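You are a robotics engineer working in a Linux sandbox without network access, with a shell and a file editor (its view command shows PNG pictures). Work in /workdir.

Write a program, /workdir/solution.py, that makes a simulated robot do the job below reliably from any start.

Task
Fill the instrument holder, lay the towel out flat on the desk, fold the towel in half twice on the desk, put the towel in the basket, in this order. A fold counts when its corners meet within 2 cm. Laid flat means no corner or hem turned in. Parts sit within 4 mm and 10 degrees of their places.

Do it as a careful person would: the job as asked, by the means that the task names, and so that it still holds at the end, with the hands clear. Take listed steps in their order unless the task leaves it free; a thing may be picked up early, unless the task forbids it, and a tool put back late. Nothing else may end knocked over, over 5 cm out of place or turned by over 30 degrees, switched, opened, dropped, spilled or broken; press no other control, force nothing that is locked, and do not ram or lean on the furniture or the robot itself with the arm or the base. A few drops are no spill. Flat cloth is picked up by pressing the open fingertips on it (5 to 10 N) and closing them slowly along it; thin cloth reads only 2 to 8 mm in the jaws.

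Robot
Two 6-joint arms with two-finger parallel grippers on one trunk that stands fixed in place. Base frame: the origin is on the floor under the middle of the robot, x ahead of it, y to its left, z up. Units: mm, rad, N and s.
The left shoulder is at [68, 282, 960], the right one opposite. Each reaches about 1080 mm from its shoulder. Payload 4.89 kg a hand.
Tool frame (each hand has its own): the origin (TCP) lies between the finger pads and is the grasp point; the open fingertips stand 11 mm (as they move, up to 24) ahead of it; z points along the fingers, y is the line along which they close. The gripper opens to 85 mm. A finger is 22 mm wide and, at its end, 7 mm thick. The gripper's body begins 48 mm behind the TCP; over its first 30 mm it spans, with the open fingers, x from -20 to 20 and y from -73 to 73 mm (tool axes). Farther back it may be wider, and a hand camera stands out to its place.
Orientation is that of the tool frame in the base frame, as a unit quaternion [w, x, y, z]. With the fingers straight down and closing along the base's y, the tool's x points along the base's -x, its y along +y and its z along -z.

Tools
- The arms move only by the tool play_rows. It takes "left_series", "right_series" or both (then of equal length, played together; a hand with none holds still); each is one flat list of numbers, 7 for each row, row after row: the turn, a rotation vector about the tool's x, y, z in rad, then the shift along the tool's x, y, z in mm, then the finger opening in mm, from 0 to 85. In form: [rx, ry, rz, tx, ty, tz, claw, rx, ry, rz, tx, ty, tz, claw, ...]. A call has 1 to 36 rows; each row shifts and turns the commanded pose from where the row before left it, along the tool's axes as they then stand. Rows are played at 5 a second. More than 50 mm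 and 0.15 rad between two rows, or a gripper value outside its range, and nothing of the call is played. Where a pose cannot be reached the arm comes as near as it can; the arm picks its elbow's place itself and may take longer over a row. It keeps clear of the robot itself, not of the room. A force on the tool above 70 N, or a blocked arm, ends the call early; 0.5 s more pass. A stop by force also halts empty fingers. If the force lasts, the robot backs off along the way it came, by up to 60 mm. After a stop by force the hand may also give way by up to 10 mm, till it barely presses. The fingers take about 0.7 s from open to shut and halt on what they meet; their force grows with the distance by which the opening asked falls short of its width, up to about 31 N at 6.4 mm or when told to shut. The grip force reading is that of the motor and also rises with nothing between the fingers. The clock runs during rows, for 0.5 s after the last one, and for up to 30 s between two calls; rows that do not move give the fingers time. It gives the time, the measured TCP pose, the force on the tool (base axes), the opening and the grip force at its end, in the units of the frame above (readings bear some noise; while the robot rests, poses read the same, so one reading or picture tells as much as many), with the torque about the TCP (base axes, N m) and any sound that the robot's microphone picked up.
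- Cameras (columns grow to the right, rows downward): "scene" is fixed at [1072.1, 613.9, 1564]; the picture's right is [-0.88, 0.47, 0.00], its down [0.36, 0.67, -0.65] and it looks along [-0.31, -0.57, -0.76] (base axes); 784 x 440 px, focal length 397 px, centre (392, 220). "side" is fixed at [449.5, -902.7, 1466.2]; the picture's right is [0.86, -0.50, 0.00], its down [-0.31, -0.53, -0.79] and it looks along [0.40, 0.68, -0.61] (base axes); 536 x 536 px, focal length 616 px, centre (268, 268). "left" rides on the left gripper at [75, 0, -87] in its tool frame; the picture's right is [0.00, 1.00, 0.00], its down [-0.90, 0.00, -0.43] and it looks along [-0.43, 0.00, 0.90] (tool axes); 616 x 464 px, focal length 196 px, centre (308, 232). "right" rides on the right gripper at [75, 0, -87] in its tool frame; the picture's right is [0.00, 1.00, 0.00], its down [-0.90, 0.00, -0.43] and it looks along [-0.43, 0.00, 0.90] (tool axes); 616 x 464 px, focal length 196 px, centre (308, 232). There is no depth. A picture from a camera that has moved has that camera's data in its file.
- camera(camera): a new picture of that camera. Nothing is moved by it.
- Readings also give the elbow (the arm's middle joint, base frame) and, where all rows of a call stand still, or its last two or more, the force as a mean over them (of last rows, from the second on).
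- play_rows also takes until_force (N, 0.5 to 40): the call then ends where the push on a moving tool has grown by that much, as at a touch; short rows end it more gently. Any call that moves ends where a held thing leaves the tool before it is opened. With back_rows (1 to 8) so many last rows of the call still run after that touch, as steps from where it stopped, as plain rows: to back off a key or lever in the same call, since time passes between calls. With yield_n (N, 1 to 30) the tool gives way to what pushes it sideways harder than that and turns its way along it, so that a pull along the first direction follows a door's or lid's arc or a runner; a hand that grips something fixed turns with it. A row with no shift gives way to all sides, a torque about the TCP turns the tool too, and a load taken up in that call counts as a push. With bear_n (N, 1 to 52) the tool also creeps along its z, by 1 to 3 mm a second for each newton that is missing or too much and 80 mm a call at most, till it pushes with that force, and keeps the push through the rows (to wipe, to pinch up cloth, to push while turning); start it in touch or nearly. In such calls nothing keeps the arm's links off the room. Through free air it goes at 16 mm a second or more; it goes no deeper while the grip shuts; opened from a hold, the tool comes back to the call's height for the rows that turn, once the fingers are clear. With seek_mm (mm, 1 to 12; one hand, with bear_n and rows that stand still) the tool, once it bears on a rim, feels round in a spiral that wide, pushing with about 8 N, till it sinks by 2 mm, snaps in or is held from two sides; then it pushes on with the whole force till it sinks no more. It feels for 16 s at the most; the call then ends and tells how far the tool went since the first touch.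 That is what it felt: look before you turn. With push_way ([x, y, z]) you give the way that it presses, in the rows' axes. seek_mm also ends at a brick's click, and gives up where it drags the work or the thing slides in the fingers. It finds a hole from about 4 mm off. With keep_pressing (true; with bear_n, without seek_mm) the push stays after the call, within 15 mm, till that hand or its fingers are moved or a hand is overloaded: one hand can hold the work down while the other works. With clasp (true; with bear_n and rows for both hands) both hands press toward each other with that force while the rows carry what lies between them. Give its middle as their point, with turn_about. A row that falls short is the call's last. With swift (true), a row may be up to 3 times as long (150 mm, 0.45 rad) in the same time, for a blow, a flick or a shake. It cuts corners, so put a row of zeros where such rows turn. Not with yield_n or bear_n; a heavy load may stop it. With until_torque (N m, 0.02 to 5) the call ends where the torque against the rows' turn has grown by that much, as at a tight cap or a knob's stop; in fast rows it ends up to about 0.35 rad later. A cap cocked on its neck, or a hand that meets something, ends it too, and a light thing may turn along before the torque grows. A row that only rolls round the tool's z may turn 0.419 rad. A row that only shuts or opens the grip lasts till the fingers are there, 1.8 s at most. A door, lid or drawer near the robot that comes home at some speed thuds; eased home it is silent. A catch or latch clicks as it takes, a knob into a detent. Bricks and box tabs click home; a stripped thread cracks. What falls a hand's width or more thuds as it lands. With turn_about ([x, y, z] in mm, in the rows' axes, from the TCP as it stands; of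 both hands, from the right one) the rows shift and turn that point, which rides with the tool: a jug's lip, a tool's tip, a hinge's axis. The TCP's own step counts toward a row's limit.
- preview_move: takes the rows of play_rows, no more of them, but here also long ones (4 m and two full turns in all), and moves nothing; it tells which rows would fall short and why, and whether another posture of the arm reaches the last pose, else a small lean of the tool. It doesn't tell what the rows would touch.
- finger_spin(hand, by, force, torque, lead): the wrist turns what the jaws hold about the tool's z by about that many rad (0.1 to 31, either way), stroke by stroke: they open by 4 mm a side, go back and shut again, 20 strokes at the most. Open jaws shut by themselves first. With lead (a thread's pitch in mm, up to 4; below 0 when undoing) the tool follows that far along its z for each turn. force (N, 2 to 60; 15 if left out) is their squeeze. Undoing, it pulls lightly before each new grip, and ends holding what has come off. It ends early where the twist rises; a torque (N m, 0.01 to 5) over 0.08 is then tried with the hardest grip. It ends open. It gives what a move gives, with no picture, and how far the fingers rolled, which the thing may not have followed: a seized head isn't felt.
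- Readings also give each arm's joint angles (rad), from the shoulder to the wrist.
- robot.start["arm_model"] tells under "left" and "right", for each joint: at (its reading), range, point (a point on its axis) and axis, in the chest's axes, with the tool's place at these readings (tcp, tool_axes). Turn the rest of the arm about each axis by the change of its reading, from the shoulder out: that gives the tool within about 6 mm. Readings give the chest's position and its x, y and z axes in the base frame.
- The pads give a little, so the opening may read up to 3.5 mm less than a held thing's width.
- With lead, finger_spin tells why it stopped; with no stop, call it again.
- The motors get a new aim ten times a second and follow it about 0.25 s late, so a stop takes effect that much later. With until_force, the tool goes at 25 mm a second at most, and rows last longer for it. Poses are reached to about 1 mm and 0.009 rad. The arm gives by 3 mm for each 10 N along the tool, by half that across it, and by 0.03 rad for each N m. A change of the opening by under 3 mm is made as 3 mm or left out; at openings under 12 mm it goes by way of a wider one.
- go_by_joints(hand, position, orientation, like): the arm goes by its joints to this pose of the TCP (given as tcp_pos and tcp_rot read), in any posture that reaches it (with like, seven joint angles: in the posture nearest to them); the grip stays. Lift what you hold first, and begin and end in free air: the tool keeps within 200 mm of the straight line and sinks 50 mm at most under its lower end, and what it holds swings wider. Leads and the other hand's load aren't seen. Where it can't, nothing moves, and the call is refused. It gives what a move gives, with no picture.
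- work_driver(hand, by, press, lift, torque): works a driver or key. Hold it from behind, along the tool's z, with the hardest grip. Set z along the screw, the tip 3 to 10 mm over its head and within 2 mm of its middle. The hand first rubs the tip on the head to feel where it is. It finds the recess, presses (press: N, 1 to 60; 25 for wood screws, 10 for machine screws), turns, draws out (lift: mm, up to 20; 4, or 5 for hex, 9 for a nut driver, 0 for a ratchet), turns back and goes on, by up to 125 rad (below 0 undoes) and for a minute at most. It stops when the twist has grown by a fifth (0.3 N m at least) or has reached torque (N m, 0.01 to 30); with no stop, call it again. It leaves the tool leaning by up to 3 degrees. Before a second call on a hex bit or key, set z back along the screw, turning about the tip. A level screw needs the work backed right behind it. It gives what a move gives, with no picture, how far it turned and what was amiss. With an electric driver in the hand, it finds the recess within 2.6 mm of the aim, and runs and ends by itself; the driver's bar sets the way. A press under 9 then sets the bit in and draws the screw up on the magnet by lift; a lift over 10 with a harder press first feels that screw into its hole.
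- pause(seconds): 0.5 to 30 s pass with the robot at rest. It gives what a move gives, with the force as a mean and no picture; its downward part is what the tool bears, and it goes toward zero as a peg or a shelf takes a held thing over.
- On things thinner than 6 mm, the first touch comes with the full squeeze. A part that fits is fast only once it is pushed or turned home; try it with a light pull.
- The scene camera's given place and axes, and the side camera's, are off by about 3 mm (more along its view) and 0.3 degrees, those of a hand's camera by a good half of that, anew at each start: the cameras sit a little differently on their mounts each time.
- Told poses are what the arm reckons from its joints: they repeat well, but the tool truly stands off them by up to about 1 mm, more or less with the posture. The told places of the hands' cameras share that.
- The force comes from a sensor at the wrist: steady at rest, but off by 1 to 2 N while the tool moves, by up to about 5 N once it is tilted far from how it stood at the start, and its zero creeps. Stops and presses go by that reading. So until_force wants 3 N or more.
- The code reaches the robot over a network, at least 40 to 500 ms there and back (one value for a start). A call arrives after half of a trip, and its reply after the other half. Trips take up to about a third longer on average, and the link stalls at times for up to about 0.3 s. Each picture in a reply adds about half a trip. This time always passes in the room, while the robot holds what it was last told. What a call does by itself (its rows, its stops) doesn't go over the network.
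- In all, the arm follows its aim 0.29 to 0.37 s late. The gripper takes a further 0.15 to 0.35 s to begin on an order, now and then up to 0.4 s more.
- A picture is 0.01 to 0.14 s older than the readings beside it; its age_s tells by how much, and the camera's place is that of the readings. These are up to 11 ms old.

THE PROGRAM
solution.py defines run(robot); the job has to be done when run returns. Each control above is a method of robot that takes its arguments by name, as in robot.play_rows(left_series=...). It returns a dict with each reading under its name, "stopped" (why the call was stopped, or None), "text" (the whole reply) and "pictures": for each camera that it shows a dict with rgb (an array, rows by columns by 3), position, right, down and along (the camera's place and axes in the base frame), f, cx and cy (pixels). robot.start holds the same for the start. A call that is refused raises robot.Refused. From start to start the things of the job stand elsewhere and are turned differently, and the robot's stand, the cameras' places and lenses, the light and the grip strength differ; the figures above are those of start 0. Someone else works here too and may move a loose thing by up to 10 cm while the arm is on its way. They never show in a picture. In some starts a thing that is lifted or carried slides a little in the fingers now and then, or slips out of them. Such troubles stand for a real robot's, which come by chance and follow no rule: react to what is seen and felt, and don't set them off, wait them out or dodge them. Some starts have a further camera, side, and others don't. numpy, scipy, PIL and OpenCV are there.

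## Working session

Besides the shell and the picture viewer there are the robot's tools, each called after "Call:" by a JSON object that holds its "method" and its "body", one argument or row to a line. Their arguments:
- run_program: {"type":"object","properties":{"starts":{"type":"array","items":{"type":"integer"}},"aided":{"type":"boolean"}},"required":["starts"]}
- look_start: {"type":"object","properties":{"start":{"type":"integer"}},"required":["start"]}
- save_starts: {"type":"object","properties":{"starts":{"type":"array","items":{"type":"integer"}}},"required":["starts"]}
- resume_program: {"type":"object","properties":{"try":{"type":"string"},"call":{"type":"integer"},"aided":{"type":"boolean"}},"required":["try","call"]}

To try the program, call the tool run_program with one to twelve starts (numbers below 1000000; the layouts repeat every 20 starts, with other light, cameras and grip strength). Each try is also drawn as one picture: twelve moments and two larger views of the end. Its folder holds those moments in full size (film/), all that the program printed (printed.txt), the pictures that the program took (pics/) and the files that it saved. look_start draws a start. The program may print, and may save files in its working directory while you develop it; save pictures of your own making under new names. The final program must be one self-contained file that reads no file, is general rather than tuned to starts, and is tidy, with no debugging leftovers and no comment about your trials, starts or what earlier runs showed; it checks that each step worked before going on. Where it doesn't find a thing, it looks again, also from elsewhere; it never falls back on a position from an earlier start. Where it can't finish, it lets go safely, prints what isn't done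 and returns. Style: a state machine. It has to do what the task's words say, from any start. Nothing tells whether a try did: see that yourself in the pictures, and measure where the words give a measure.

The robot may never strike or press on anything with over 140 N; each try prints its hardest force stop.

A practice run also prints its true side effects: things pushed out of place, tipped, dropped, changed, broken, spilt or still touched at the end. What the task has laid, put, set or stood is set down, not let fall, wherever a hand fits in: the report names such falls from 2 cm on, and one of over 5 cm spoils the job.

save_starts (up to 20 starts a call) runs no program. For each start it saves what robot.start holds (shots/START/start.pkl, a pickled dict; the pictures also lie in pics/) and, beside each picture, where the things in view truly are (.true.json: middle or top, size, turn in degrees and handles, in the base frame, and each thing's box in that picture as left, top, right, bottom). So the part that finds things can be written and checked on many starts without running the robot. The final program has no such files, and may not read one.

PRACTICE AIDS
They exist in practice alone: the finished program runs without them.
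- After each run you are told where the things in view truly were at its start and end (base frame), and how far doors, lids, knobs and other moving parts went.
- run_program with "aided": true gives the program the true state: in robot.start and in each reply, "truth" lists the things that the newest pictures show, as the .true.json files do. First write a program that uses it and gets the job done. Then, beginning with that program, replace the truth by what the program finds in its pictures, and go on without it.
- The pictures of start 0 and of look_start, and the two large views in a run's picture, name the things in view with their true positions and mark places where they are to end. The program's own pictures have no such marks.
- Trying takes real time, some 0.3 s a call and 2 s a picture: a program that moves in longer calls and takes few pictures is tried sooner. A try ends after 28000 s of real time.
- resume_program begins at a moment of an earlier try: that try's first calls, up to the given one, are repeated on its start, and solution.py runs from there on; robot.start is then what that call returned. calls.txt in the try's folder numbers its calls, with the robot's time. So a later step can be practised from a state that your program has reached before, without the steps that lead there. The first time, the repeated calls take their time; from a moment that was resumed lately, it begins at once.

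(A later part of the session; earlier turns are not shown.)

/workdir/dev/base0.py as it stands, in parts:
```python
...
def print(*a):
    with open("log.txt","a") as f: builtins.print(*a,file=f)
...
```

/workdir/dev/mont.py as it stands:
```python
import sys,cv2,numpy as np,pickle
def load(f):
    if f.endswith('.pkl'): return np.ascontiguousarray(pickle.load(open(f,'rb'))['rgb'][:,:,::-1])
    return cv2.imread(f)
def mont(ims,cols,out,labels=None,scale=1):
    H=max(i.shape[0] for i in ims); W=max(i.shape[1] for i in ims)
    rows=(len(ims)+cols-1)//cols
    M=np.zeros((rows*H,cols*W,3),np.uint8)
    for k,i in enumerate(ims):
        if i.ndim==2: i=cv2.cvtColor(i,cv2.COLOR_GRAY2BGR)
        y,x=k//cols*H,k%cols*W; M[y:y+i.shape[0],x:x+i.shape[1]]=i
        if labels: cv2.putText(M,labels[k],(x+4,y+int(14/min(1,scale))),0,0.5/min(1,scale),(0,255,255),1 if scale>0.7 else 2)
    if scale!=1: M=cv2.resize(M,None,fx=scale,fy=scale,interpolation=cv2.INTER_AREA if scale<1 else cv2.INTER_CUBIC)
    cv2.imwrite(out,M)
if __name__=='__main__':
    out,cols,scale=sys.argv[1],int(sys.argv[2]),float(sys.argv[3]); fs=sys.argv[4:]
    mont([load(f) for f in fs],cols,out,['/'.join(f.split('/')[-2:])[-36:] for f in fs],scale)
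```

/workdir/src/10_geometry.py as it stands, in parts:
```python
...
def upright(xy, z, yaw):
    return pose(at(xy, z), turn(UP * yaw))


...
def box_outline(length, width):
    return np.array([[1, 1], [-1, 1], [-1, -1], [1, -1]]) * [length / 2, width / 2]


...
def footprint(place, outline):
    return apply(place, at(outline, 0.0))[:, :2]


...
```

```bash
cd /workdir && cat src/00_head.py src/10_geometry.py src/20_view.py
```

```text
"""Fill the instrument holder, spread the towel, fold it twice and put it in the basket.

The job is a state machine (class Job, at the end).  Every state looks first, acts, and
checks the outcome by camera, jaw width or force before it names the next state.
Units are mm, rad and N; a pose is a 4 x 4 matrix in the base frame.
"""
import itertools

import cv2
import numpy as np
from scipy import ndimage
from scipy.spatial import ConvexHull
from scipy.spatial.transform import Rotation

SIDE = {"left": 1, "right": -1}
OTHER = {"left": "right", "right": "left"}
UP = np.array([0.0, 0.0, 1.0])
OPEN = 85.0


class Setback(Exception):
    """A step did not work; the state machine lets go, looks again and retries."""
# ---------------------------------------------------------------------------- geometry

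def unit(v):
    v = np.asarray(v, float)
    return v / np.maximum(np.linalg.norm(v, axis=-1, keepdims=True), 1e-9)


def dist(a, b):
    """Distance seen from above."""
    return np.linalg.norm(np.asarray(a)[..., :2] - np.asarray(b)[..., :2], axis=-1)


def wrap(angle):
    return (angle + np.pi) % (2 * np.pi) - np.pi


def heading(v):
    return np.arctan2(v[1], v[0])


def towards(angle):
    return np.array([np.cos(angle), np.sin(angle)])


def across(v):
    """The vector(s) turned by a quarter turn to the left."""
    v = np.asarray(v)
    return np.stack([-v[..., 1], v[..., 0]], -1)


def at(xy, z):
    """The point(s) xy at height z."""
    xy = np.asarray(xy, float)[..., :2]
    return np.concatenate([xy, np.broadcast_to(z, xy.shape[:-1])[..., None]], -1)


def turn(rotvec):
    return Rotation.from_rotvec(rotvec).as_matrix()


def rotvec(matrix):
    return Rotation.from_matrix(matrix[:3, :3]).as_rotvec()


def pose(position=(0, 0, 0), rotation=np.eye(3)):
    matrix = np.eye(4)
    matrix[:3, :3], matrix[:3, 3] = rotation[:3, :3], position
    return matrix


def upright(xy, z, yaw):
    return pose(at(xy, z), turn(UP * yaw))


def nudge(six):
    """The pose of a small shift (first three numbers) and turn (last three)."""
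    return pose(six[:3], turn(six[3:]))


def shifted(matrix, by):
    return pose(matrix[:3, 3] + by, matrix)


def at_height(matrix, z):
    return pose(at(matrix[:3, 3], z), matrix)


def inverse(matrix):
    return pose(-matrix[:3, :3].T @ matrix[:3, 3], matrix[:3, :3].T)


def apply(matrix, points):
    return np.asarray(points, float) @ matrix[:3, :3].T + matrix[:3, 3]


def blend(a, b, share):
    """The pose that lies this share of the way from a to b."""
    return pose(a[:3, 3] + share * (b[:3, 3] - a[:3, 3]),
                a[:3, :3] @ turn(share * rotvec(inverse(a) @ b)))


def pointing(yaw, lean=0.0, lean_to=None):
    """Fingers down, the camera looking along yaw, the fingertips swung out towards lean_to."""
    way = towards(yaw if lean_to is None else lean_to)
    return turn(-lean * at(across(way), 0.0)) @ turn(UP * yaw) @ np.diag([-1.0, 1.0, -1.0])


def box_outline(length, width):
    return np.array([[1, 1], [-1, 1], [-1, -1], [1, -1]]) * [length / 2, width / 2]


def circle(radius, count=40):
    return radius * towards(np.linspace(0, 2 * np.pi, count, endpoint=False)).T


def footprint(place, outline):
    return apply(place, at(outline, 0.0))[:, :2]


def hull_of(points):
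    """The anticlockwise convex outline of the points, seen from above."""
    points = np.asarray(points)[:, :2]
    return points[ConvexHull(points).vertices]


def outside(points, polygon):
    """How far each point lies outside a convex anticlockwise polygon (negative: inside)."""
    normals = -across(unit(np.roll(polygon, -1, 0) - polygon))
    return (np.asarray(points)[..., :2] @ normals.T - (polygon * normals).sum(1)).max(-1)


# ------------------------------------------------------------------ the robot's own shape

def fingertip(opening):
    """How far the fingertips stand ahead of the TCP: they swing forward as they shut."""
    return 11 + 0.546 * (np.sqrt(57.15 ** 2 - (min(opening, OPEN) / 2 + 4) ** 2) - 33.2)


def gripper_pieces(opening):
    """Convex pieces of fingers and palm, as corner points in the tool frame."""
    tip, half = fingertip(opening), opening / 2
    links = [(11, [(half, tip), (half + 8, tip), (half, tip - 38), (half + 10, tip - 38)]),
             (14, [(half + 4, tip - 22), (half + 15, tip - 22), (half, tip - 48),
                   (half + 31, tip - 48), (half + 31, tip - 60)]),
             (20, [(half - 2, tip - 46), (half + 29, tip - 52), (73, -80), (5, -80)])]
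    pieces = [[(x, side * y, z) for x in (-depth, depth) for y, z in section]
              for side in (1, -1) for depth, section in links]
    pieces.append([(x, y, z) for y in (-30, 30)
                   for x, z in ((-20, -52), (20, -52), (38, -70), (38, -86), (-30, -86))])
    return [np.array(piece, float) for piece in pieces]


def hand_points(opening):
    """Points all over the hand, camera and wrist included, in the tool frame."""
    cube = np.array(list(itertools.product((-1, 1), repeat=3)), float)
    pieces = gripper_pieces(opening) + [cube * 23 + (84, 0, -104), cube * 26 + (-52, 0, -125),
                                        cube * (38, 38, 60) + (0, 0, -150)]
    return np.array([a + share * (b - a) for piece in pieces
                     for a, b in itertools.combinations(piece, 2) for share in (0, 0.33, 0.67, 1)])


class Arm:
    """What one arm can reach, from the link lengths that the robot reports."""

    def __init__(self, start, hand):
        model = start["arm_model"][hand]
        point, axis = np.array(model["point"]), np.array(model["axis"])
        self.base = point[0] + start["chest position"]
        self.offset = (point[5] - point[0]) @ axis[1]
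        self.wrist = abs((point[6] - point[5]) @ axis[5])
        self.tool = abs((model["tcp"] - point[5]) @ axis[6])
        self.length = sum(np.linalg.norm(np.cross(point[b] - point[a], axis[1]))
                          for a, b in ((1, 3), (3, 4)))

    def posture(self, goal):
        """Reach to spare, roll of the last joint, and height of the wrist's lowest joint."""
        z = goal[:3, 2]
        centre = goal[:3, 3] - self.tool * z - self.base
        pan = heading(centre) - np.arcsin(np.clip(self.offset / np.hypot(*centre[:2]), -1, 1))
        link = unit(np.cross(z, at(across(towards(pan)), 0.0)))
        forearm_end = centre - self.wrist * link
        spare = self.length - np.hypot(forearm_end[:2] @ towards(pan), forearm_end[2])
        roll = np.arctan2(np.cross(link, goal[:3, 0]) @ z, -link @ goal[:3, 0])
        return spare, roll, min(centre[2], forearm_end[2]) + self.base[2]

    def reaches(self, goal, spare=10.0):
        left, roll, _ = self.posture(goal)
        return left > spare and abs(roll) < 2.9

    def outward(self, position):
        return heading(np.asarray(position)[:2] - self.base[:2])

    def leaned(self, goal, spare=14.0):
        """The pose with its fingers swung outward just enough to come within reach."""
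        axis = -at(across(towards(self.outward(goal[:3, 3]))), 0.0)
        tries = (pose(goal[:3, 3], turn(axis * lean) @ goal[:3, :3])
                 for lean in np.arange(0, 1.45, 0.025))
        best = (-np.inf, goal)
        for option in tries:
            left = self.posture(option)[0]
            if left > spare:
                return option
            if left > best[0]:
                best = (left, option)
        return best[1]
# ---------------------------------------------------------------------------- pictures

def ramp(value, none, full):
    """A soft threshold: 0 at 'none', 1 at 'full'."""
    return np.clip((value - none) / (full - none), 0, 1)


def sample(image, pixels):
    """The image's values at these (column, row) places; 0 outside it."""
    grid = np.asarray(pixels, np.float32)
    flat = np.clip(grid.reshape(len(grid), -1, 2), -1e4, 1e4)
    values = cv2.remap(image, flat[..., 0], flat[..., 1], cv2.INTER_LINEAR)
    return values.reshape(grid.shape[:-1] + image.shape[2:])


class View:
    """One picture with its camera.  'free' marks the pixels that the own hand does not hide."""

    def __init__(self, picture, mount=np.eye(4), tool=None, opening=OPEN):
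        axes = np.array([picture[name] for name in ("right", "down", "along")], float).T
        self.told = pose(picture["position"], turn(rotvec(axes)))
        self.camera = self.told @ mount
        self.tool = tool
        self.focal = picture["f"]
        self.centre = np.array([picture["cx"], picture["cy"]]) - 0.5
        self.rgb = cv2.GaussianBlur(np.asarray(picture["rgb"], np.float32), (0, 0), 0.8)
        self.free = np.ones(self.rgb.shape[:2], np.float32)
        if tool is not None:
            for piece in gripper_pieces(opening):
                self.free *= 1 - self.shadow(apply(tool, piece), grow=5)
        red, green, blue = np.moveaxis(np.log(self.rgb + 8), -1, 0)
        tones = np.dstack([green, red - green, blue - green])
        wood = (self.free > 0) & (abs(tones[..., 1] - 0.3) < 0.22) & (tones[..., 2] < -0.2)
        desk = np.median(tones[wood], 0) if wood.sum() > 2000 else (4.7, 0.26, -0.45)
        # Brightness, redness and blueness against the desk's wood, which cancels colour casts.
        self.light, self.red, self.blue = np.moveaxis(tones - np.float32(desk), -1, 0).copy()

    @property
    def position(self):
        return self.camera[:3, 3]

    def pixels(self, seen):
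        """Pixels of points given in the camera's frame."""
        return self.centre + self.focal * seen[..., :2] / np.maximum(seen[..., 2:], 1.0)

    def project(self, points):
        return self.pixels(apply(inverse(self.camera), points))

    def rays(self, pixels):
        return unit(at((np.asarray(pixels) - self.centre) / self.focal, 1.0)) @ self.camera[:3, :3].T

    def on_plane(self, pixels, z):
        rays = self.rays(pixels)
        return self.position + rays * (z - self.position[2]) / np.minimum(rays[..., 2:], -1e-3)

    def shadow(self, points, grow=0):
        """Mask of the pixels that a convex thing with these corners covers."""
        mask = np.zeros(self.rgb.shape[:2], np.float32)
        hull = cv2.convexHull(np.clip(self.project(points), -3e3, 3e3).round().astype(np.int32))
        cv2.fillConvexPoly(mask, hull, 1.0)
        if grow:
            cv2.polylines(mask, [hull], True, 1.0, 2 * grow)
        return mask

    def colour(self, name):
        """How well each pixel agrees with a material, from 0 to 1."""
        light, red, blue = self.light, self.red, self.blue
        if name == "red":
            return ramp(red, 0.05, 0.25) * ramp(blue, 0.15, 0.32)
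        if name == "green":
            return ramp(red, -0.38, -0.55)
        if name == "brass":
            return ramp(blue, -0.3, -0.6) * ramp(red, -0.3, -0.15)
        if name == "pale wood":
            return ramp(light, 0.08, 0.28) * ramp(blue, 0.25, 0.13) * ramp(red, -0.35, -0.22)
        if name == "desk":
            return ramp(abs(red), 0.24, 0.14) * ramp(abs(blue), 0.3, 0.2)
        grey = ramp(abs(red + 0.28), 0.2, 0.1) * ramp(blue, 0.14, 0.27)
        if name == "dark":
            return grey * ramp(light, 0.15, -0.25)
        if name == "white":
            return grey * ramp(light, -0.25, 0.1)
        return grey


class Grid:
    """A map of the desk seen from above; rows run along x and columns along y."""

    def __init__(self, low, high, step):
        self.low, self.step = np.array(low[:2], float), step
        axes = [np.arange(a, b, step) for a, b in zip(low[:2], high[:2])]
        self.xy = np.stack(np.meshgrid(*axes, indexing="ij"), -1)

    @classmethod
    def around(cls, centre, radius, step):
        return cls(np.asarray(centre)[:2] - radius, np.asarray(centre)[:2] + radius, step)

    def cells(self, xy):
        """(column, row) of places on the desk."""
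        return ((np.asarray(xy)[..., :2] - self.low) / self.step)[..., ::-1]

    def places(self, cells):
        return np.asarray(cells, float)[..., ::-1] * self.step + self.low

    def merge(self, views, images, z):
        """The mean of the images laid on the level z, and how many views see each cell."""
        total = count = 0
        for view, image in zip(views, images):
            pixels = view.project(at(self.xy, z))
            free = sample(view.free, pixels)
            total, count = total + free * sample(np.float32(image), pixels), count + free
        return total / np.maximum(count, 0.5), count

    def colour(self, views, name, z):
        return self.merge(views, [view.colour(name) for view in views], z)[0]
```

```bash
cd /workdir && cat src/30_rigid.py; cat dev/base0.py; cat dev/lib.py
```

```text
# ------------------------------------------------------ rigid things: shapes and fitting

def along_outline(outline, spacing, margin=0.0):
    """Evenly spread points of a closed outline, with its direction at each."""
    points, ways = [], []
    for a, b in zip(outline, np.roll(outline, -1, 0)):
        length = np.linalg.norm(b - a)
        count = max(1, int(round(length / spacing)))
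        for s in margin + (np.arange(count) + 0.5) / count * (length - 2 * margin):
            points.append(a + s * unit(b - a))
            ways.append(unit(b - a))
    return np.array(points), np.array(ways)


class Shape:
    """A solid of convex pieces, standing on z = 0, that can tell its visible edges."""
    signed = False

    def __init__(self, *pieces):
        self.pieces = [np.vstack([at(outline, z) for outline, z in rings]) for rings in pieces]
        self.hulls = [ConvexHull(piece) for piece in self.pieces]
        self.corners = np.vstack(self.pieces)
        self.height = self.corners[:, 2].max()
        edges = []
        for number, (piece, hull) in enumerate(zip(self.pieces, self.hulls)):
            for face, neighbours in enumerate(hull.neighbors):
                for corner, other in enumerate(neighbours):
                    first, second = hull.equations[[face, other], :3]
                    if face < other and first @ second < 0.9999:
                        a, b = piece[np.delete(hull.simplices[face], corner)]
                        count = max(1, int(np.linalg.norm(b - a) / 3.5))
                        edges += [(a + (k + 0.5) / count * (b - a), unit(b - a), first, second, number)
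                                  for k in range(count)]
        self.points, self.ways, self.first, self.second, self.piece = map(np.array, zip(*edges))
        self.sharp = (self.first * self.second).sum(1) < 0.5

    def edges(self, eye):
        """Points and directions of the edges that are seen from this place."""
        sight = eye - self.points
        first, second = (self.first * sight).sum(1) > 0, (self.second * sight).sum(1) > 0
        seen = (first != second) | (first & self.sharp)
        for number, hull in enumerate(self.hulls if len(self.hulls) > 1 else ()):
            which = np.flatnonzero(seen & (self.piece != number))
            start = self.points[which] @ hull.equations[:, :3].T + hull.equations[:, 3] - 1.5
            rate = sight[which] @ hull.equations[:, :3].T + 1e-9
            enters = np.where(rate < 0, -start / rate, 0).max(1, initial=0)
            leaves = np.where(rate > 0, -start / rate, 1).min(1, initial=1)
            seen[which[enters < leaves]] = False
        return self.points[seen], self.ways[seen]


def lathe(*profile):
    return [(circle(radius), z) for radius, z in profile]


def prism(outline, height):
    return [(outline, 0.0), (outline, height)]


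class Kind:
    """A kind of instrument: its shape, its colour at a level, and how the jaws take it."""

    def __init__(self, name, shape, colour, level, width, tip_level, jaw_yaws=None, fits=(0.0,)):
        self.name, self.shape, self.colour, self.level = name, shape, colour, level
        self.width = width          # between the jaws
        self.tip_level = tip_level  # of the fingertips above the part's foot
        self.jaw_yaws = jaw_yaws    # of the hand against the part; None for a round one
        self.fits = fits            # turns at which it lies in its pocket as the card shows
        foot = shape.pieces[0][shape.pieces[0][:, 2] == 0, :2]
        self.outline = foot[ConvexHull(foot).vertices]


BLOCK = Kind("tone block", Shape(prism(box_outline(100, 38), 37)), "pale wood", 37, 38, 20,
             jaw_yaws=(0, np.pi), fits=(0, np.pi))
COWBELL = Kind("cowbell", Shape(prism(np.array([[36, 17], [-36, 25], [-36, -25], [36, -17]]), 30)),
               "dark", 28, 72, 18, jaw_yaws=(np.pi / 2, -np.pi / 2))
PIPE = Kind("pitch pipe", Shape(lathe((27, 0), (27, 24))), "grey", 24, 54, 13)
BELL = Kind("hand bell", Shape(lathe((23, 0), (22, 4), (15, 26), (9, 35), (5, 37)),
                               lathe((4, 38), (7.5, 78), (7, 86), (4, 92))), "brass", 6, 14, 62)
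SHAKER = Kind("tube shaker", Shape(lathe((18, 0), (18, 70))), "green", 70, 36, 42)


class Holder:
    """The tray: a wooden frame round grey foam with red-floored pockets."""
    signed = True
    size, top, foam, floor = (212, 202), 22.0, 20.0, 6.0
    # In the order of the card: kind, middle and outline of each pocket.
    pockets = [(BLOCK, (-39.8, 61.6), box_outline(102.4, 40.7)),
               (COWBELL, (-53.8, -58.6), box_outline(74.6, 52.7)),
               (PIPE, (55.6, -57.6), circle(28.4)),
               (BELL, (-24.9, 3.1), circle(24.4, 36)),
               (SHAKER, (65.5, 65.6), circle(19.4, 30)),
               (SHAKER, (65.5, 4.0), circle(19.4, 30))]

    def __init__(self, filled=()):
        """The edges of the empty pockets and of the frame, all darker on their left."""
        loops = [along_outline(at(outline + middle, self.foam), 4.0, 2.0 * (len(outline) == 4))
                 for number, (_, middle, outline) in enumerate(self.pockets) if number not in filled]
        loops.append(along_outline(at(box_outline(199, 189), self.top), 7.0, 4.0))
        self.points, self.ways = (np.vstack(rows) for rows in zip(*loops))

    @classmethod
    def seat(cls, holder, number):
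        """The pose of a part that sits in this pocket."""
        return holder @ upright(cls.pockets[number][1], cls.floor, 0.0)

    def edges(self, eye):
        return self.points, self.ways


def find_edges(view, model, seen_as, reach):
    """Search across the model's projected edges for those of the picture.

    Returns the model's points, the search directions, the pixels found and their weights.
    """
    points, ways = model.edges(inverse(seen_as)[:3, 3])
    pixels = view.pixels(apply(seen_as, points))
    keep = sample(view.free, pixels) > 0.99
    keep &= (abs(pixels - view.centre) < view.centre - reach - 2).all(1)
    points, ways, pixels = points[keep], ways[keep], pixels[keep]
    if not keep.any():
        return points, pixels, pixels, np.zeros(0)
    way = unit(view.pixels(apply(seen_as, points + ways)) - pixels)
    normal = across(way)
    steps = np.arange(-reach - 1, reach + 1.01, 0.5)
    lines = pixels[:, None] + steps[:, None] * normal[:, None]
    profile = sum(sample(view.rgb, lines + k * way[:, None]) for k in (-1.2, 0, 1.2)) / 3
    change = profile[:, 2:] - profile[:, :-2]
    strength = change[..., 1] if model.signed else np.sqrt((change ** 2).mean(-1))
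    strength = strength / (profile.mean((1, 2))[:, None] + 20)
    before, here, after, steps = strength[:, :-2], strength[:, 1:-1], strength[:, 2:], steps[2:-2]
    peaks = np.where((here >= before) & (here >= after), np.maximum(here, 0), 0)
    best = np.arange(len(here)), (np.sqrt(peaks) * np.exp(-(steps / reach) ** 2)).argmax(1)
    bend = np.minimum(before[best] - 2 * here[best] + after[best], -1e-6)
    offset = steps[best[1]] + 0.25 * np.clip((before[best] - after[best]) / bend, -1, 1)
    return points, normal, pixels + offset[:, None] * normal, ramp(peaks[best], 0.012, 0.05)


def align(views, model, seen_as, spread, reaches=(8, 6, 4, 3, 2, 2)):
    """Fit numbers so that the model's edges meet those of the pictures.

    seen_as(numbers, view) is the model's pose in that view's camera; spread tells how far
    each number may be expected to lie from zero.  Returns the numbers and the share of the
    model's visible edges that the pictures confirm.
    """
    spread = np.array(spread, float)
    numbers, agreement = np.zeros(len(spread)), 0.0
    for reach in reaches:
        found = [find_edges(view, model, seen_as(numbers * spread, view), reach) for view in views]
        weight = np.concatenate([item[3] for item in found])
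        if len(weight) < 12:
            return numbers * spread, 0.0

        def misfit(values):
            return np.concatenate([
                ((view.pixels(apply(seen_as(values * spread, view), points)) - pixels) * normal).sum(1)
                for view, (points, normal, pixels, _) in zip(views, found)])

        error = misfit(numbers)
        slope = np.array([misfit(numbers + step) - error for step in np.eye(len(spread)) * 1e-3]).T * 1e3
        for _ in range(4):
            weighted = slope.T * weight / (1 + (error / (0.25 * reach)) ** 2)
            step = -np.linalg.solve(weighted @ slope + 2 * np.eye(len(spread)),
                                    weighted @ error + 2 * numbers)
            numbers, error = numbers + step, error + slope @ step
        agreement = np.mean(weight * (abs(error) < 1.2))
    return numbers * spread, agreement


def fit_pose(views, model, guess, spread=(6, 6, 0, 0, 0, 0.1), **options):
    """Refine a pose; spread is the freedom along and about the thing's own axes."""
    numbers, agreement = align(views, model, lambda six, view: inverse(view.camera) @ guess @ nudge(six),
                               spread, **options)
    return guess @ nudge(numbers), agreement


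def calibrate(views, guess):
    """How the hand camera sits on its mount, and the holder's pose, from views all round it."""
    def seen_as(numbers, view):
        return inverse(view.told @ nudge(numbers[:6])) @ guess @ nudge(numbers[6:])

    numbers, agreement = align(views, Holder(), seen_as, [2, 2, 3] + [0.005] * 3 + [6, 6, 6, 0, 0, 0.1],
                               reaches=(9, 8, 6, 4, 3, 2, 2))
    return nudge(numbers[:6]), guess @ nudge(numbers[6:]), agreement


def stencil(outlines, yaw, step, radius):
    """The outlines, turned by yaw and filled, on a square patch of a Grid."""
    half = int(radius / step)
    patch = np.zeros((2 * half + 1, 2 * half + 1), np.uint8)
    for outline in outlines:
        cells = (outline @ turn(UP * yaw)[:2, :2].T / step + half)[:, ::-1]
        cv2.fillPoly(patch, [np.round(cells * 16).astype(np.int32)], 1, shift=4)
    return np.float32(patch)


def correlate(image, patch):
    return cv2.filter2D(np.float32(image), -1, patch / patch.sum(), borderType=cv2.BORDER_CONSTANT)


def spot_holder(views, grid, desk_z, filled=()):
    """The holder's rough pose, from its pattern of red pockets in grey foam."""
    red, foam = (grid.colour(views, name, desk_z + Holder.foam) for name in ("red", "dark"))
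    outlines = [outline + middle for _, middle, outline in Holder.pockets]
    empty = [outline for number, outline in enumerate(outlines) if number not in filled]
    best = (-np.inf, None)
    for yaw in np.radians(np.arange(0, 360, 3)):
        tray, rim = (stencil([box_outline(*np.add(Holder.size, more))], yaw, grid.step, 175)
                     for more in (-14, 20))
        score = correlate(foam - red, tray - stencil(outlines, yaw, grid.step, 175))
        score -= correlate(foam + red, rim - tray)
        if empty:
            score += correlate(red, stencil(empty, yaw, grid.step, 175))
        if score.max() > best[0]:
            best = score.max(), upright(grid.xy.reshape(-1, 2)[score.argmax()], desk_z, yaw)
    return best[1]


def peaks(score, grid, count, apart):
    """The cells of the highest scores that lie this far apart."""
    score = score.copy()
    for _ in range(count):
        cell = np.unravel_index(score.argmax(), score.shape)
        yield cell, score[cell]
        score[dist(grid.xy, grid.xy[cell]) < apart] = -np.inf


def spot_kind(views, grid, desk_z, kind, holder, count=3):
    """Likely poses of such a part standing on the desk, as (score, pose), the best first."""
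    own = grid.colour(views, kind.colour, desk_z + kind.level)
    wood = grid.colour(views, "desk", desk_z + kind.level)
    wider = kind.outline + 16 * np.sign(kind.outline) if kind.jaw_yaws else kind.outline * 1.7
    yaws = np.radians(np.arange(0, 180, 6)) if kind.jaw_yaws else [0.0]
    scores = []
    for yaw in yaws:
        body, halo = (stencil([outline], yaw, grid.step, 80) for outline in (kind.outline, wider))
        scores.append(correlate(own, body) + correlate(0.3 * (wood - 1) - 0.5 * own, halo - body))
    best = np.max(scores, 0)
    best[outside(grid.xy, footprint(holder, box_outline(*Holder.size))) < 10] = -1
    found = []
    for cell, score in peaks(best, grid, count, 32):
        if score > 0.15:
            yaw = yaws[np.argmax([layer[cell] for layer in scores])]
            ends = (0, np.pi) if kind is COWBELL else (0,)
            spread = (4, 4, 0, 0, 0, 0.1 if kind.jaw_yaws else 0)
            fits = [fit_pose(views, kind.shape, upright(grid.xy[cell], desk_z, yaw + end), spread,
                             reaches=(5, 4, 3, 2, 2)) for end in ends]
            place, agreement = max(fits, key=lambda fit: fit[1])
            found.append((0.7 * agreement + 0.3 * score, place))
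    return sorted(found, key=lambda item: -item[0])


def spot_parts(views, grid, desk_z, kinds, holder):
    """The listed parts that are seen on the desk, as (kind, pose)."""
    options = [(score, kind, place) for kind in dict.fromkeys(kinds)
               for score, place in spot_kind(views, grid, desk_z, kind, holder)]
    wanted, parts = list(kinds), []
    for score, kind, place in sorted(options, key=lambda option: -option[0]):
        taken = any(dist(place[:3, 3], other[:3, 3]) < 30 for _, other in parts)
        if score > 0.5 and kind in wanted and not taken:
            wanted.remove(kind)
            parts.append((kind, place))
    return parts
import time, pickle, builtins, os
def print(*a):
    with open("log.txt","a") as f: builtins.print(*a,file=f)
import numpy as np, cv2
from scipy.spatial.transform import Rotation as Rot

def down(yaw=0.0, lean=0.0, roll=0.0):
    """fingers down; yaw about base z; lean about tool y; roll about tool x"""
    return Rot.from_euler('z', yaw) * Rot.from_quat([0, 1, 0, 0]) * Rot.from_euler('y', lean)* Rot.from_euler('x', roll)

class Bot:
    def __init__(s, robot):
        s.r = robot; s.last = robot.start; s.n = 0
        s.claw = {h: 85.0 if robot.start[h+'_grip_width']>80 else (0.0 if robot.start[h+'_finger_force']>5 else robot.start[h+'_grip_width']) for h in ('left', 'right')}
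    def pos(s, h): return np.array(s.last[h + '_tcp_pos'], float)
    def rot(s, h):
        w, x, y, z = s.last[h + '_tcp_rot']; return Rot.from_quat([x, y, z, w])
    def rows(s, h, poses):
        p, R = s.pos(h), s.rot(h); out = []
        for q, S, c in poses:
            out += list((R.inv() * S).as_rotvec()) + list(R.inv().apply(q - p)) + [c]
            p, R = q, S
        return [float(v) for v in out]
    def play(s, paths, **kw):
        n = len(next(iter(paths.values())))
        for k in range(0, n, 36):
            a = {h + '_series': s.rows(h, P[k:k + 36]) for h, P in paths.items()}
            t = time.time()
            s.last = s.r.play_rows(**a, **kw)
            for h, P in paths.items():
                s.claw[h] = P[min(n, k + 36) - 1][2]
                print('play', h, len(P[k:k+36]), 'rt %.1f' % (time.time() - t), 'clock', s.last['clock'], 'want', np.round(P[min(n, k + 36) - 1][0],1), 'got', s.pos(h), 'F', s.last[h + '_force'], 'w', s.last[h + '_grip_width'], s.last[h+'_finger_force'], s.last['stopped'], list(s.last['pictures']))
            if s.last['stopped']: break
        return s.last
    def move(s, goals, step=40, turn=0.14, still=0, **kw):
        n = 1; G = {}
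        for h, (p, R, c) in goals.items():
            p = s.pos(h) if p is None else np.array(p, float); R = s.rot(h) if R is None else R; c = s.claw[h] if c is None else c
            G[h] = (p, R, c)
            n = max(n, int(np.ceil(np.linalg.norm(p - s.pos(h)) / step)), int(np.ceil((s.rot(h).inv() * R).magnitude() / turn)))
        paths = {}
        for h, (p, R, c) in G.items():
            p0, R0 = s.pos(h), s.rot(h); v = (R0.inv() * R).as_rotvec()
            paths[h] = [(p0 + (p - p0) * t, R0 * Rot.from_rotvec(v * t), c) for t in np.arange(1, n + 1) / n] + [(p, R, c)] * still
        return s.play(paths, **kw)
    def go(s, h, p=None, R=None, c=None, **kw): return s.move({h: (p, R, c)}, **kw)
    def snap(s, cam, name=None):
        t = time.time()
        r = s.r.camera(camera=cam); s.n += 1
        p = dict(r['pictures'][cam]); p['truth'] = r.get('truth'); p['cam']=cam
        p['state'] = {k: v for k, v in s.last.items() if k not in ('pictures', 'text', 'truth','arm_model')}
        pickle.dump(p, open('%s.pkl' % (name or 's%02d_%s' % (s.n, cam)), 'wb'))
        print('snap', s.n, cam, 'rt %.1f' % (time.time() - t), [k for k in r if k not in ('pictures',)] if s.n==1 else '')
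        for t in p['truth'] or []:
            if t['name']=='towel': print('   towel', t['own_corners'], t['lies_open'], t['top_z'])
        return p

SIDE={'left':1,'right':-1}
def unit(v):
    v=np.array(v,float); return v/np.linalg.norm(v)
def arm(h,p,R):
    M=R.as_matrix(); z=M[:,2]; s=SIDE[h]
    W=np.array(p)-242*z-np.array([60,420*s,960]); r=np.hypot(W[0],W[1])
    th=np.arctan2(W[1],W[0])+np.arcsin(134*s/r); u=np.array([np.cos(th),np.sin(th),0]); n=np.array([-u[1],u[0],0])
    a=unit(np.cross(z,n)); W4=W-100*a
    return np.hypot(W4@u,W4[2]), np.arctan2(np.cross(a,-M[:,0])@z, a@-M[:,0])
def frame(z,y):
    z=unit(z); y=np.array(y,float); y=unit(y-z*(y@z)); return Rot.from_matrix(np.c_[np.cross(y,z),y,z])
def reachable(h,p,R,lim=803):
    d=unit(np.r_[np.array(p[:2])-[60,420*SIDE[h]],0]); ax=np.cross([0,0,-1],d)
    for a in np.radians(np.arange(0,80,1)):
        S=Rot.from_rotvec(ax*a)*R
        if arm(h,p,S)[0]<lim: return S
    print('UNREACH',h,p); return S
def towel(r):
    return [t for t in r['truth'] if t['name']=='towel'][0]
def pinch(b,h,g,R,w=50,force=6):
    b.go(h,[g[0],g[1],840],R,w)
    b.go(h,[g[0],g[1],775],R,w)
    b.go(h,[g[0],g[1],745],R,step=10,until_force=4)
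    p,R=b.pos(h),b.rot(h)
    b.play({h:[(p,R,c) for c in list(np.linspace(w,0,6)[1:])+[0,0]]}, bear_n=force)
import sys,glob,pickle,time,json,os
sys.path.insert(0,'/workdir/dev')
from mont import mont,load
for _f in sorted(glob.glob('/workdir/src/*.py')): exec(compile(open(_f).read(),_f,'exec'))
np.set_printoptions(precision=2,suppress=True,linewidth=170)
def P(f): return pickle.load(open(f,'rb'))
def V(f,mount=None):
    p=P(f); h=p['cam']
    if mount is None: mount=p.get('mount',np.eye(4))
    if h in SIDE:
        s=p['state']; w,x,y,z=s[h+'_tcp_rot']
        if 'mount' not in p: p['position']=np.array(s[h+'_tcp_pos'])+Rotation.from_quat([x,y,z,w]).apply([75,0,-87.1])
        v=View(p,mount,pose(s[h+'_tcp_pos'],Rotation.from_quat([x,y,z,w]).as_matrix()),s[h+'_grip_width'])
    else: v=View(p)
    v.p=p; v.truth=p.get('truth') or []; v.bgr=np.ascontiguousarray(p['rgb'][:,:,::-1]); v.file=f; return v
def tpose(t): return upright(t['centre'],t['foot_top_z'][0],np.radians(t['yaw']))
def tr(v,n): return [t for t in v.truth if t['name']==n]
def draw(v,model,T,k=3,half=70,col=(255,0,255),c=None):
    pts,_=model.edges(apply(inverse(T),v.position)); uv=v.project(apply(T,pts))
    c=np.clip(uv.mean(0) if c is None else c,half,np.array(v.bgr.shape[1::-1])-half).astype(int)
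    im=cv2.resize(v.bgr[c[1]-half:c[1]+half,c[0]-half:c[0]+half],None,fx=k,fy=k,interpolation=cv2.INTER_CUBIC)
    for q in (uv-c+half+.5)*k-.5: cv2.circle(im,tuple(int(x) for x in q.round()),0 if k<3 else 1,col,-1)
    return im
```

```bash
cd /workdir && cat dev/mont.py; ls start0/pics shots/0 shots/0/pics runs | head -80; python3 -c "
import json;d=json.load(open('shots/0/pics/000_scene.true.json'));print(json.dumps(d)[:3500])"
```

```text
import sys,cv2,numpy as np,pickle
def load(f):
    if f.endswith('.pkl'): return np.ascontiguousarray(pickle.load(open(f,'rb'))['rgb'][:,:,::-1])
    return cv2.imread(f)
def mont(ims,cols,out,labels=None,scale=1):
    H=max(i.shape[0] for i in ims); W=max(i.shape[1] for i in ims)
    rows=(len(ims)+cols-1)//cols
    M=np.zeros((rows*H,cols*W,3),np.uint8)
    for k,i in enumerate(ims):
        if i.ndim==2: i=cv2.cvtColor(i,cv2.COLOR_GRAY2BGR)
        y,x=k//cols*H,k%cols*W; M[y:y+i.shape[0],x:x+i.shape[1]]=i
        if labels: cv2.putText(M,labels[k],(x+4,y+int(14/min(1,scale))),0,0.5/min(1,scale),(0,255,255),1 if scale>0.7 else 2)
    if scale!=1: M=cv2.resize(M,None,fx=scale,fy=scale,interpolation=cv2.INTER_AREA if scale<1 else cv2.INTER_CUBIC)
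    cv2.imwrite(out,M)
if __name__=='__main__':
    out,cols,scale=sys.argv[1],int(sys.argv[2]),float(sys.argv[3]); fs=sys.argv[4:]
    mont([load(f) for f in fs],cols,out,['/'.join(f.split('/')[-2:])[-36:] for f in fs],scale)
runs:
002_start0
003_start6
004_start10
004_start5
004_start6
005_start10
005_start7
006_start0
006_start1
006_start11
006_start13
006_start14
006_start17
006_start19
006_start2
006_start3
006_start5
006_start8
006_start9

shots/0:
pics
start.pkl

shots/0/pics:
000_left.json
000_left.png
000_left.true.json
000_right.json
000_right.png
000_right.true.json
000_scene.json
000_scene.png
000_scene.true.json
000_side.json
000_side.png
000_side.true.json

start0/pics:
000_left.json
000_left.png
000_right.json
000_right.png
000_scene.json
000_scene.png
000_side.json
000_side.png
{"time_s": 0.0, "things": [{"name": "instrument holder", "centre": [930.0, 225.0, 751.0], "size": [212.0, 202.0, 22.0], "yaw": 172.0, "tilt": 0, "foot_top_z": [740.0, 762.0], "box": [309, 268, 428, 382]}, {"name": "tone block", "centre": [628.0, 214.0, 758.0], "size": [100.0, 38.0, 37.0], "yaw": -99.0, "tilt": 0, "foot_top_z": [740.0, 777.0], "box": [458, 240, 492, 283]}, {"name": "cowbell", "centre": [707.0, 308.0, 755.0], "size": [72.0, 50.0, 30.0], "yaw": -95.0, "tilt": 0, "foot_top_z": [740.0, 770.0], "box": [456, 288, 489, 326]}, {"name": "pitch pipe", "centre": [725.0, 195.0, 752.0], "size": [54.0, 54.0, 24.0], "yaw": 58.0, "tilt": 0, "foot_top_z": [740.0, 764.0], "box": [425, 261, 448, 285]}, {"name": "hand bell", "centre": [730.0, 91.0, 786.0], "size": [46.0, 46.0, 92.0], "yaw": 91.0, "tilt": 0, "foot_top_z": [740.0, 832.0], "box": [404, 222, 422, 254]}, {"name": "tube shaker", "centre": [863.0, 63.0, 775.0], "size": [36.0, 36.0, 70.0], "yaw": 53.0, "tilt": 0, "foot_top_z":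 [740.0, 810.0], "box": [353, 236, 369, 264]}, {"name": "tube shaker", "centre": [701.0, -33.0, 775.0], "size": [36.0, 36.0, 70.0], "yaw": -143.0, "tilt": 0, "foot_top_z": [740.0, 810.0], "box": [393, 189, 407, 216]}, {"name": "towel", "centre": [820.0, -117.0, 762.0], "corners": [[670.0, -170.0, 778.0], [679.0, -220.0, 743.0], [923.0, -158.0, 769.0], [927.0, -27.0, 747.0]], "top_z": 802.0, "own_corners": [[878.0, -129.0, 743.0], [927.0, -27.0, 747.0], [822.0, -31.0, 746.0], [679.0, -220.0, 743.0]], "lies_open": 0.23, "box": [307, 167, 387, 242]}, {"name": "desk", "top": [940.0, -100.0, 740.0], "size": [1290.0, 690.0], "yaw": -90.0}, {"name": "basket", "top": [790.0, -470.0, 744.0], "size": [202.0, 292.0], "yaw": -90.0}, {"name": "basket", "centre": [790.0, -470.0, 760.0], "size": [210.0, 300.0, 40.0], "yaw": -90.0, "tilt": 0, "foot_top_z": [740.0, 780.0], "box": [257, 97, 367, 168]}]}
```

View /workdir/start0/pics/000_scene.png

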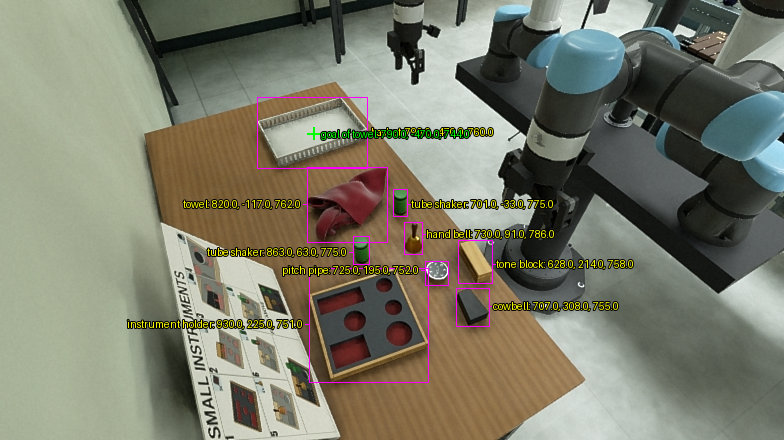

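```bash
cd /workdir && cat > dev/t_lay.py <<'E'
exec(open('/workdir/dev/lib.py').read())
ims=[]
for s in range(20):
    T={}
    for f in glob.glob(f'/workdir/shots/{s}/pics/*.true.json'):
        for t in json.load(open(f))['things']:
            if 'centre' in t: T[(t['name'],tuple(t['centre']))]=t
    T=list(T.values())
    im=np.full((260,560,3),255,np.uint8)
    px=lambda p:(np.c_[(520-p[:,1])/2,(1100-p[:,0])/2]).astype(np.int32)
    ys=[]
    for t in T:
        if t['name']=='towel':
            for i,c in enumerate(px(np.array(t['own_corners']))): cv2.putText(im,str(i),tuple(int(x) for x in c),0,0.5,(0,0,255),2)
        else:
            fp=footprint(upright(t['centre'],0,np.radians(t['yaw'])),box_outline(*t['size'][:2])); cv2.polylines(im,[px(fp)],True,(0,0,0),2)
            if t['name']=='instrument holder': h=fp
            elif t['name']=='basket': b=fp
            elif t['name']!='leaflet': ys.append(fp[:,1].min())
    print(s,'basket edge',b[:,1].max().round(),'holder ymin',h[:,1].min().round(),'xmin',h[:,0].min().round(),'gap',(h[:,1].min()-b[:,1].max()).round(),'parts ymin',np.sort(ys)[:3].round())
    ims.append(im)
mont(ims,4,'/workdir/v/lay.png',[str(i) for i in range(20)],0.6)
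E
python3 dev/t_lay.py
```

```text
0 basket edge -365.0 holder ymin 110.0 xmin 811.0 gap 475.0 parts ymin [-58.  38.  68.]
1 basket edge -365.0 holder ymin 140.0 xmin 788.0 gap 505.0 parts ymin [-40.  27. 121.]
2 basket edge -365.0 holder ymin 75.0 xmin 780.0 gap 440.0 parts ymin [-43.  87. 165.]
3 basket edge -365.0 holder ymin 174.0 xmin 817.0 gap 539.0 parts ymin [-114.   55.   62.]
4 basket edge -365.0 holder ymin 178.0 xmin 794.0 gap 543.0 parts ymin [-28.  56. 167.]
5 basket edge -365.0 holder ymin 1.0 xmin 786.0 gap 366.0 parts ymin [-11. 131. 161.]
6 basket edge -315.0 holder ymin 224.0 xmin 777.0 gap 539.0 parts ymin [ 69.  85. 128.]
7 basket edge -365.0 holder ymin 30.0 xmin 798.0 gap 395.0 parts ymin [-47. -33. 146.]
8 basket edge -365.0 holder ymin 57.0 xmin 787.0 gap 422.0 parts ymin [-77.  36. 122.]
9 basket edge -365.0 holder ymin 236.0 xmin 787.0 gap 601.0 parts ymin [-51.  26.  90.]
10 basket edge -315.0 holder ymin 195.0 xmin 813.0 gap 510.0 parts ymin [ 46.  58. 114.]
11 basket edge -365.0 holder ymin 126.0 xmin 831.0 gap 491.0 parts ymin [-60.  14.  16.]
12 basket edge -365.0 holder ymin 81.0 xmin 795.0 gap 446.0 parts ymin [-26.  50.  70.]
13 basket edge -365.0 holder ymin 176.0 xmin 810.0 gap 541.0 parts ymin [-57.  71. 166.]
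14 basket edge -365.0 holder ymin 141.0 xmin 830.0 gap 506.0 parts ymin [-21.  -8. 117.]
15 basket edge -365.0 holder ymin 113.0 xmin 840.0 gap 478.0 parts ymin [-23.  58.  86.]
16 basket edge -365.0 holder ymin 24.0 xmin 785.0 gap 389.0 parts ymin [-38.  44.  84.]
17 basket edge -365.0 holder ymin 98.0 xmin 824.0 gap 463.0 parts ymin [-46.  73. 166.]
18 basket edge -365.0 holder ymin 25.0 xmin 781.0 gap 390.0 parts ymin [-62.  79. 117.]
19 basket edge -365.0 holder ymin 107.0 xmin 770.0 gap 472.0 parts ymin [-46.  -8.  32.]
```

View /workdir/v/lay.png

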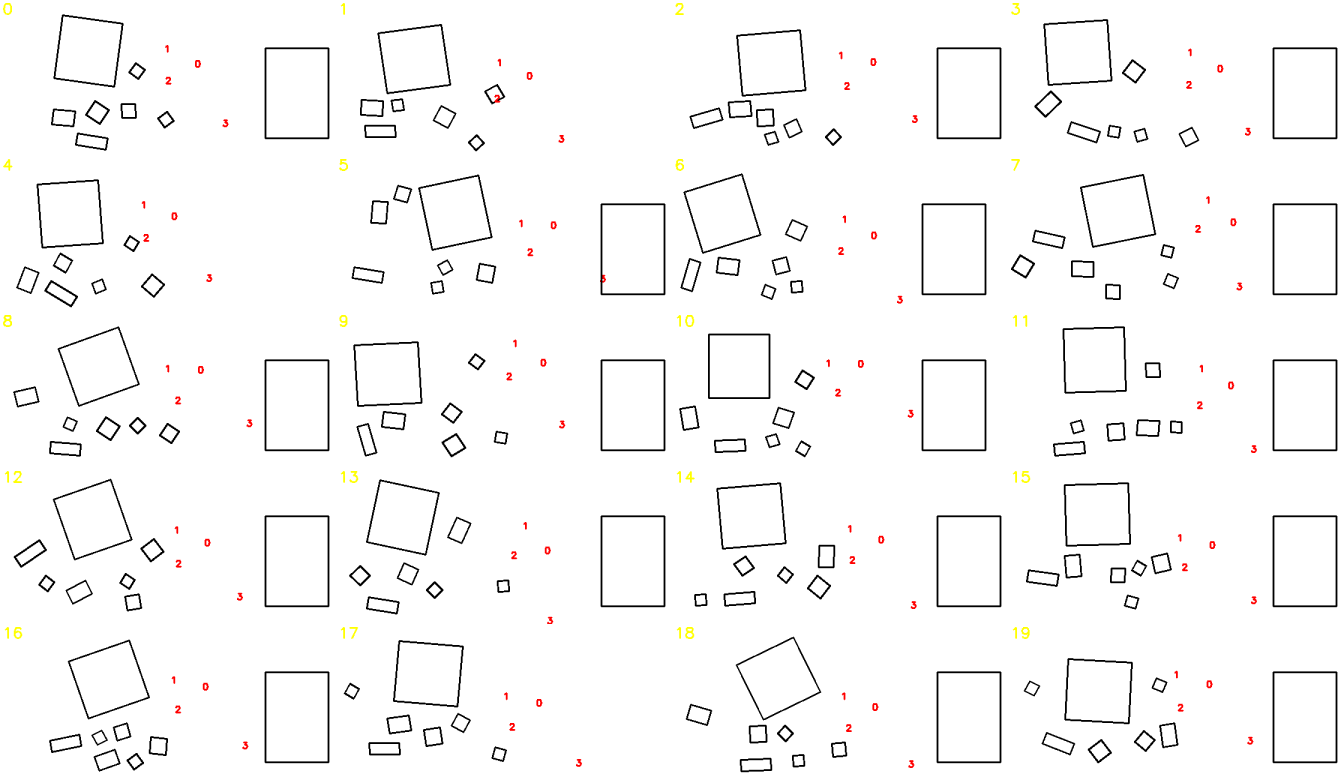

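```bash
cd /workdir && for s in 1 4 11 17; do python3 -c "
import json,glob
S=set()
for f in glob.glob('shots/$s/pics/*.true.json'):
    for t in json.load(open(f))['things']:
        if t['name'] not in ('towel','tone block','cowbell','pitch pipe','hand bell','tube shaker','instrument holder'): t.pop('box',0); S.add(json.dumps(t))
print($s,S)"; done; python3 dev/mont.py v/a.png 2 0.8 shots/{1,4,11,17}/pics/000_scene.png
```

```text
1 {'{"name": "basket", "top": [790.0, -470.0, 744.0], "size": [202.0, 292.0], "yaw": -90.0}', '{"name": "desk", "top": [940.0, -100.0, 740.0], "size": [1290.0, 690.0], "yaw": -90.0}'}
4 {'{"name": "basket", "top": [790.0, -420.0, 744.0], "size": [202.0, 292.0], "yaw": -90.0}', '{"name": "desk", "top": [940.0, -50.0, 740.0], "size": [1290.0, 690.0], "yaw": -90.0}'}
11 {'{"name": "basket", "top": [790.0, -470.0, 744.0], "size": [202.0, 292.0], "yaw": -90.0}', '{"name": "desk", "top": [940.0, -100.0, 740.0], "size": [1290.0, 690.0], "yaw": -90.0}', '{"name": "basket", "centre": [790.0, -470.0, 760.0], "size": [210.0, 300.0, 40.0], "yaw": -90.0, "tilt": 0, "foot_top_z": [740.0, 780.0]}'}
17 {'{"name": "basket", "top": [790.0, -470.0, 744.0], "size": [202.0, 292.0], "yaw": -90.0}', '{"name": "desk", "top": [940.0, -100.0, 740.0], "size": [1290.0, 690.0], "yaw": -90.0}'}
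```

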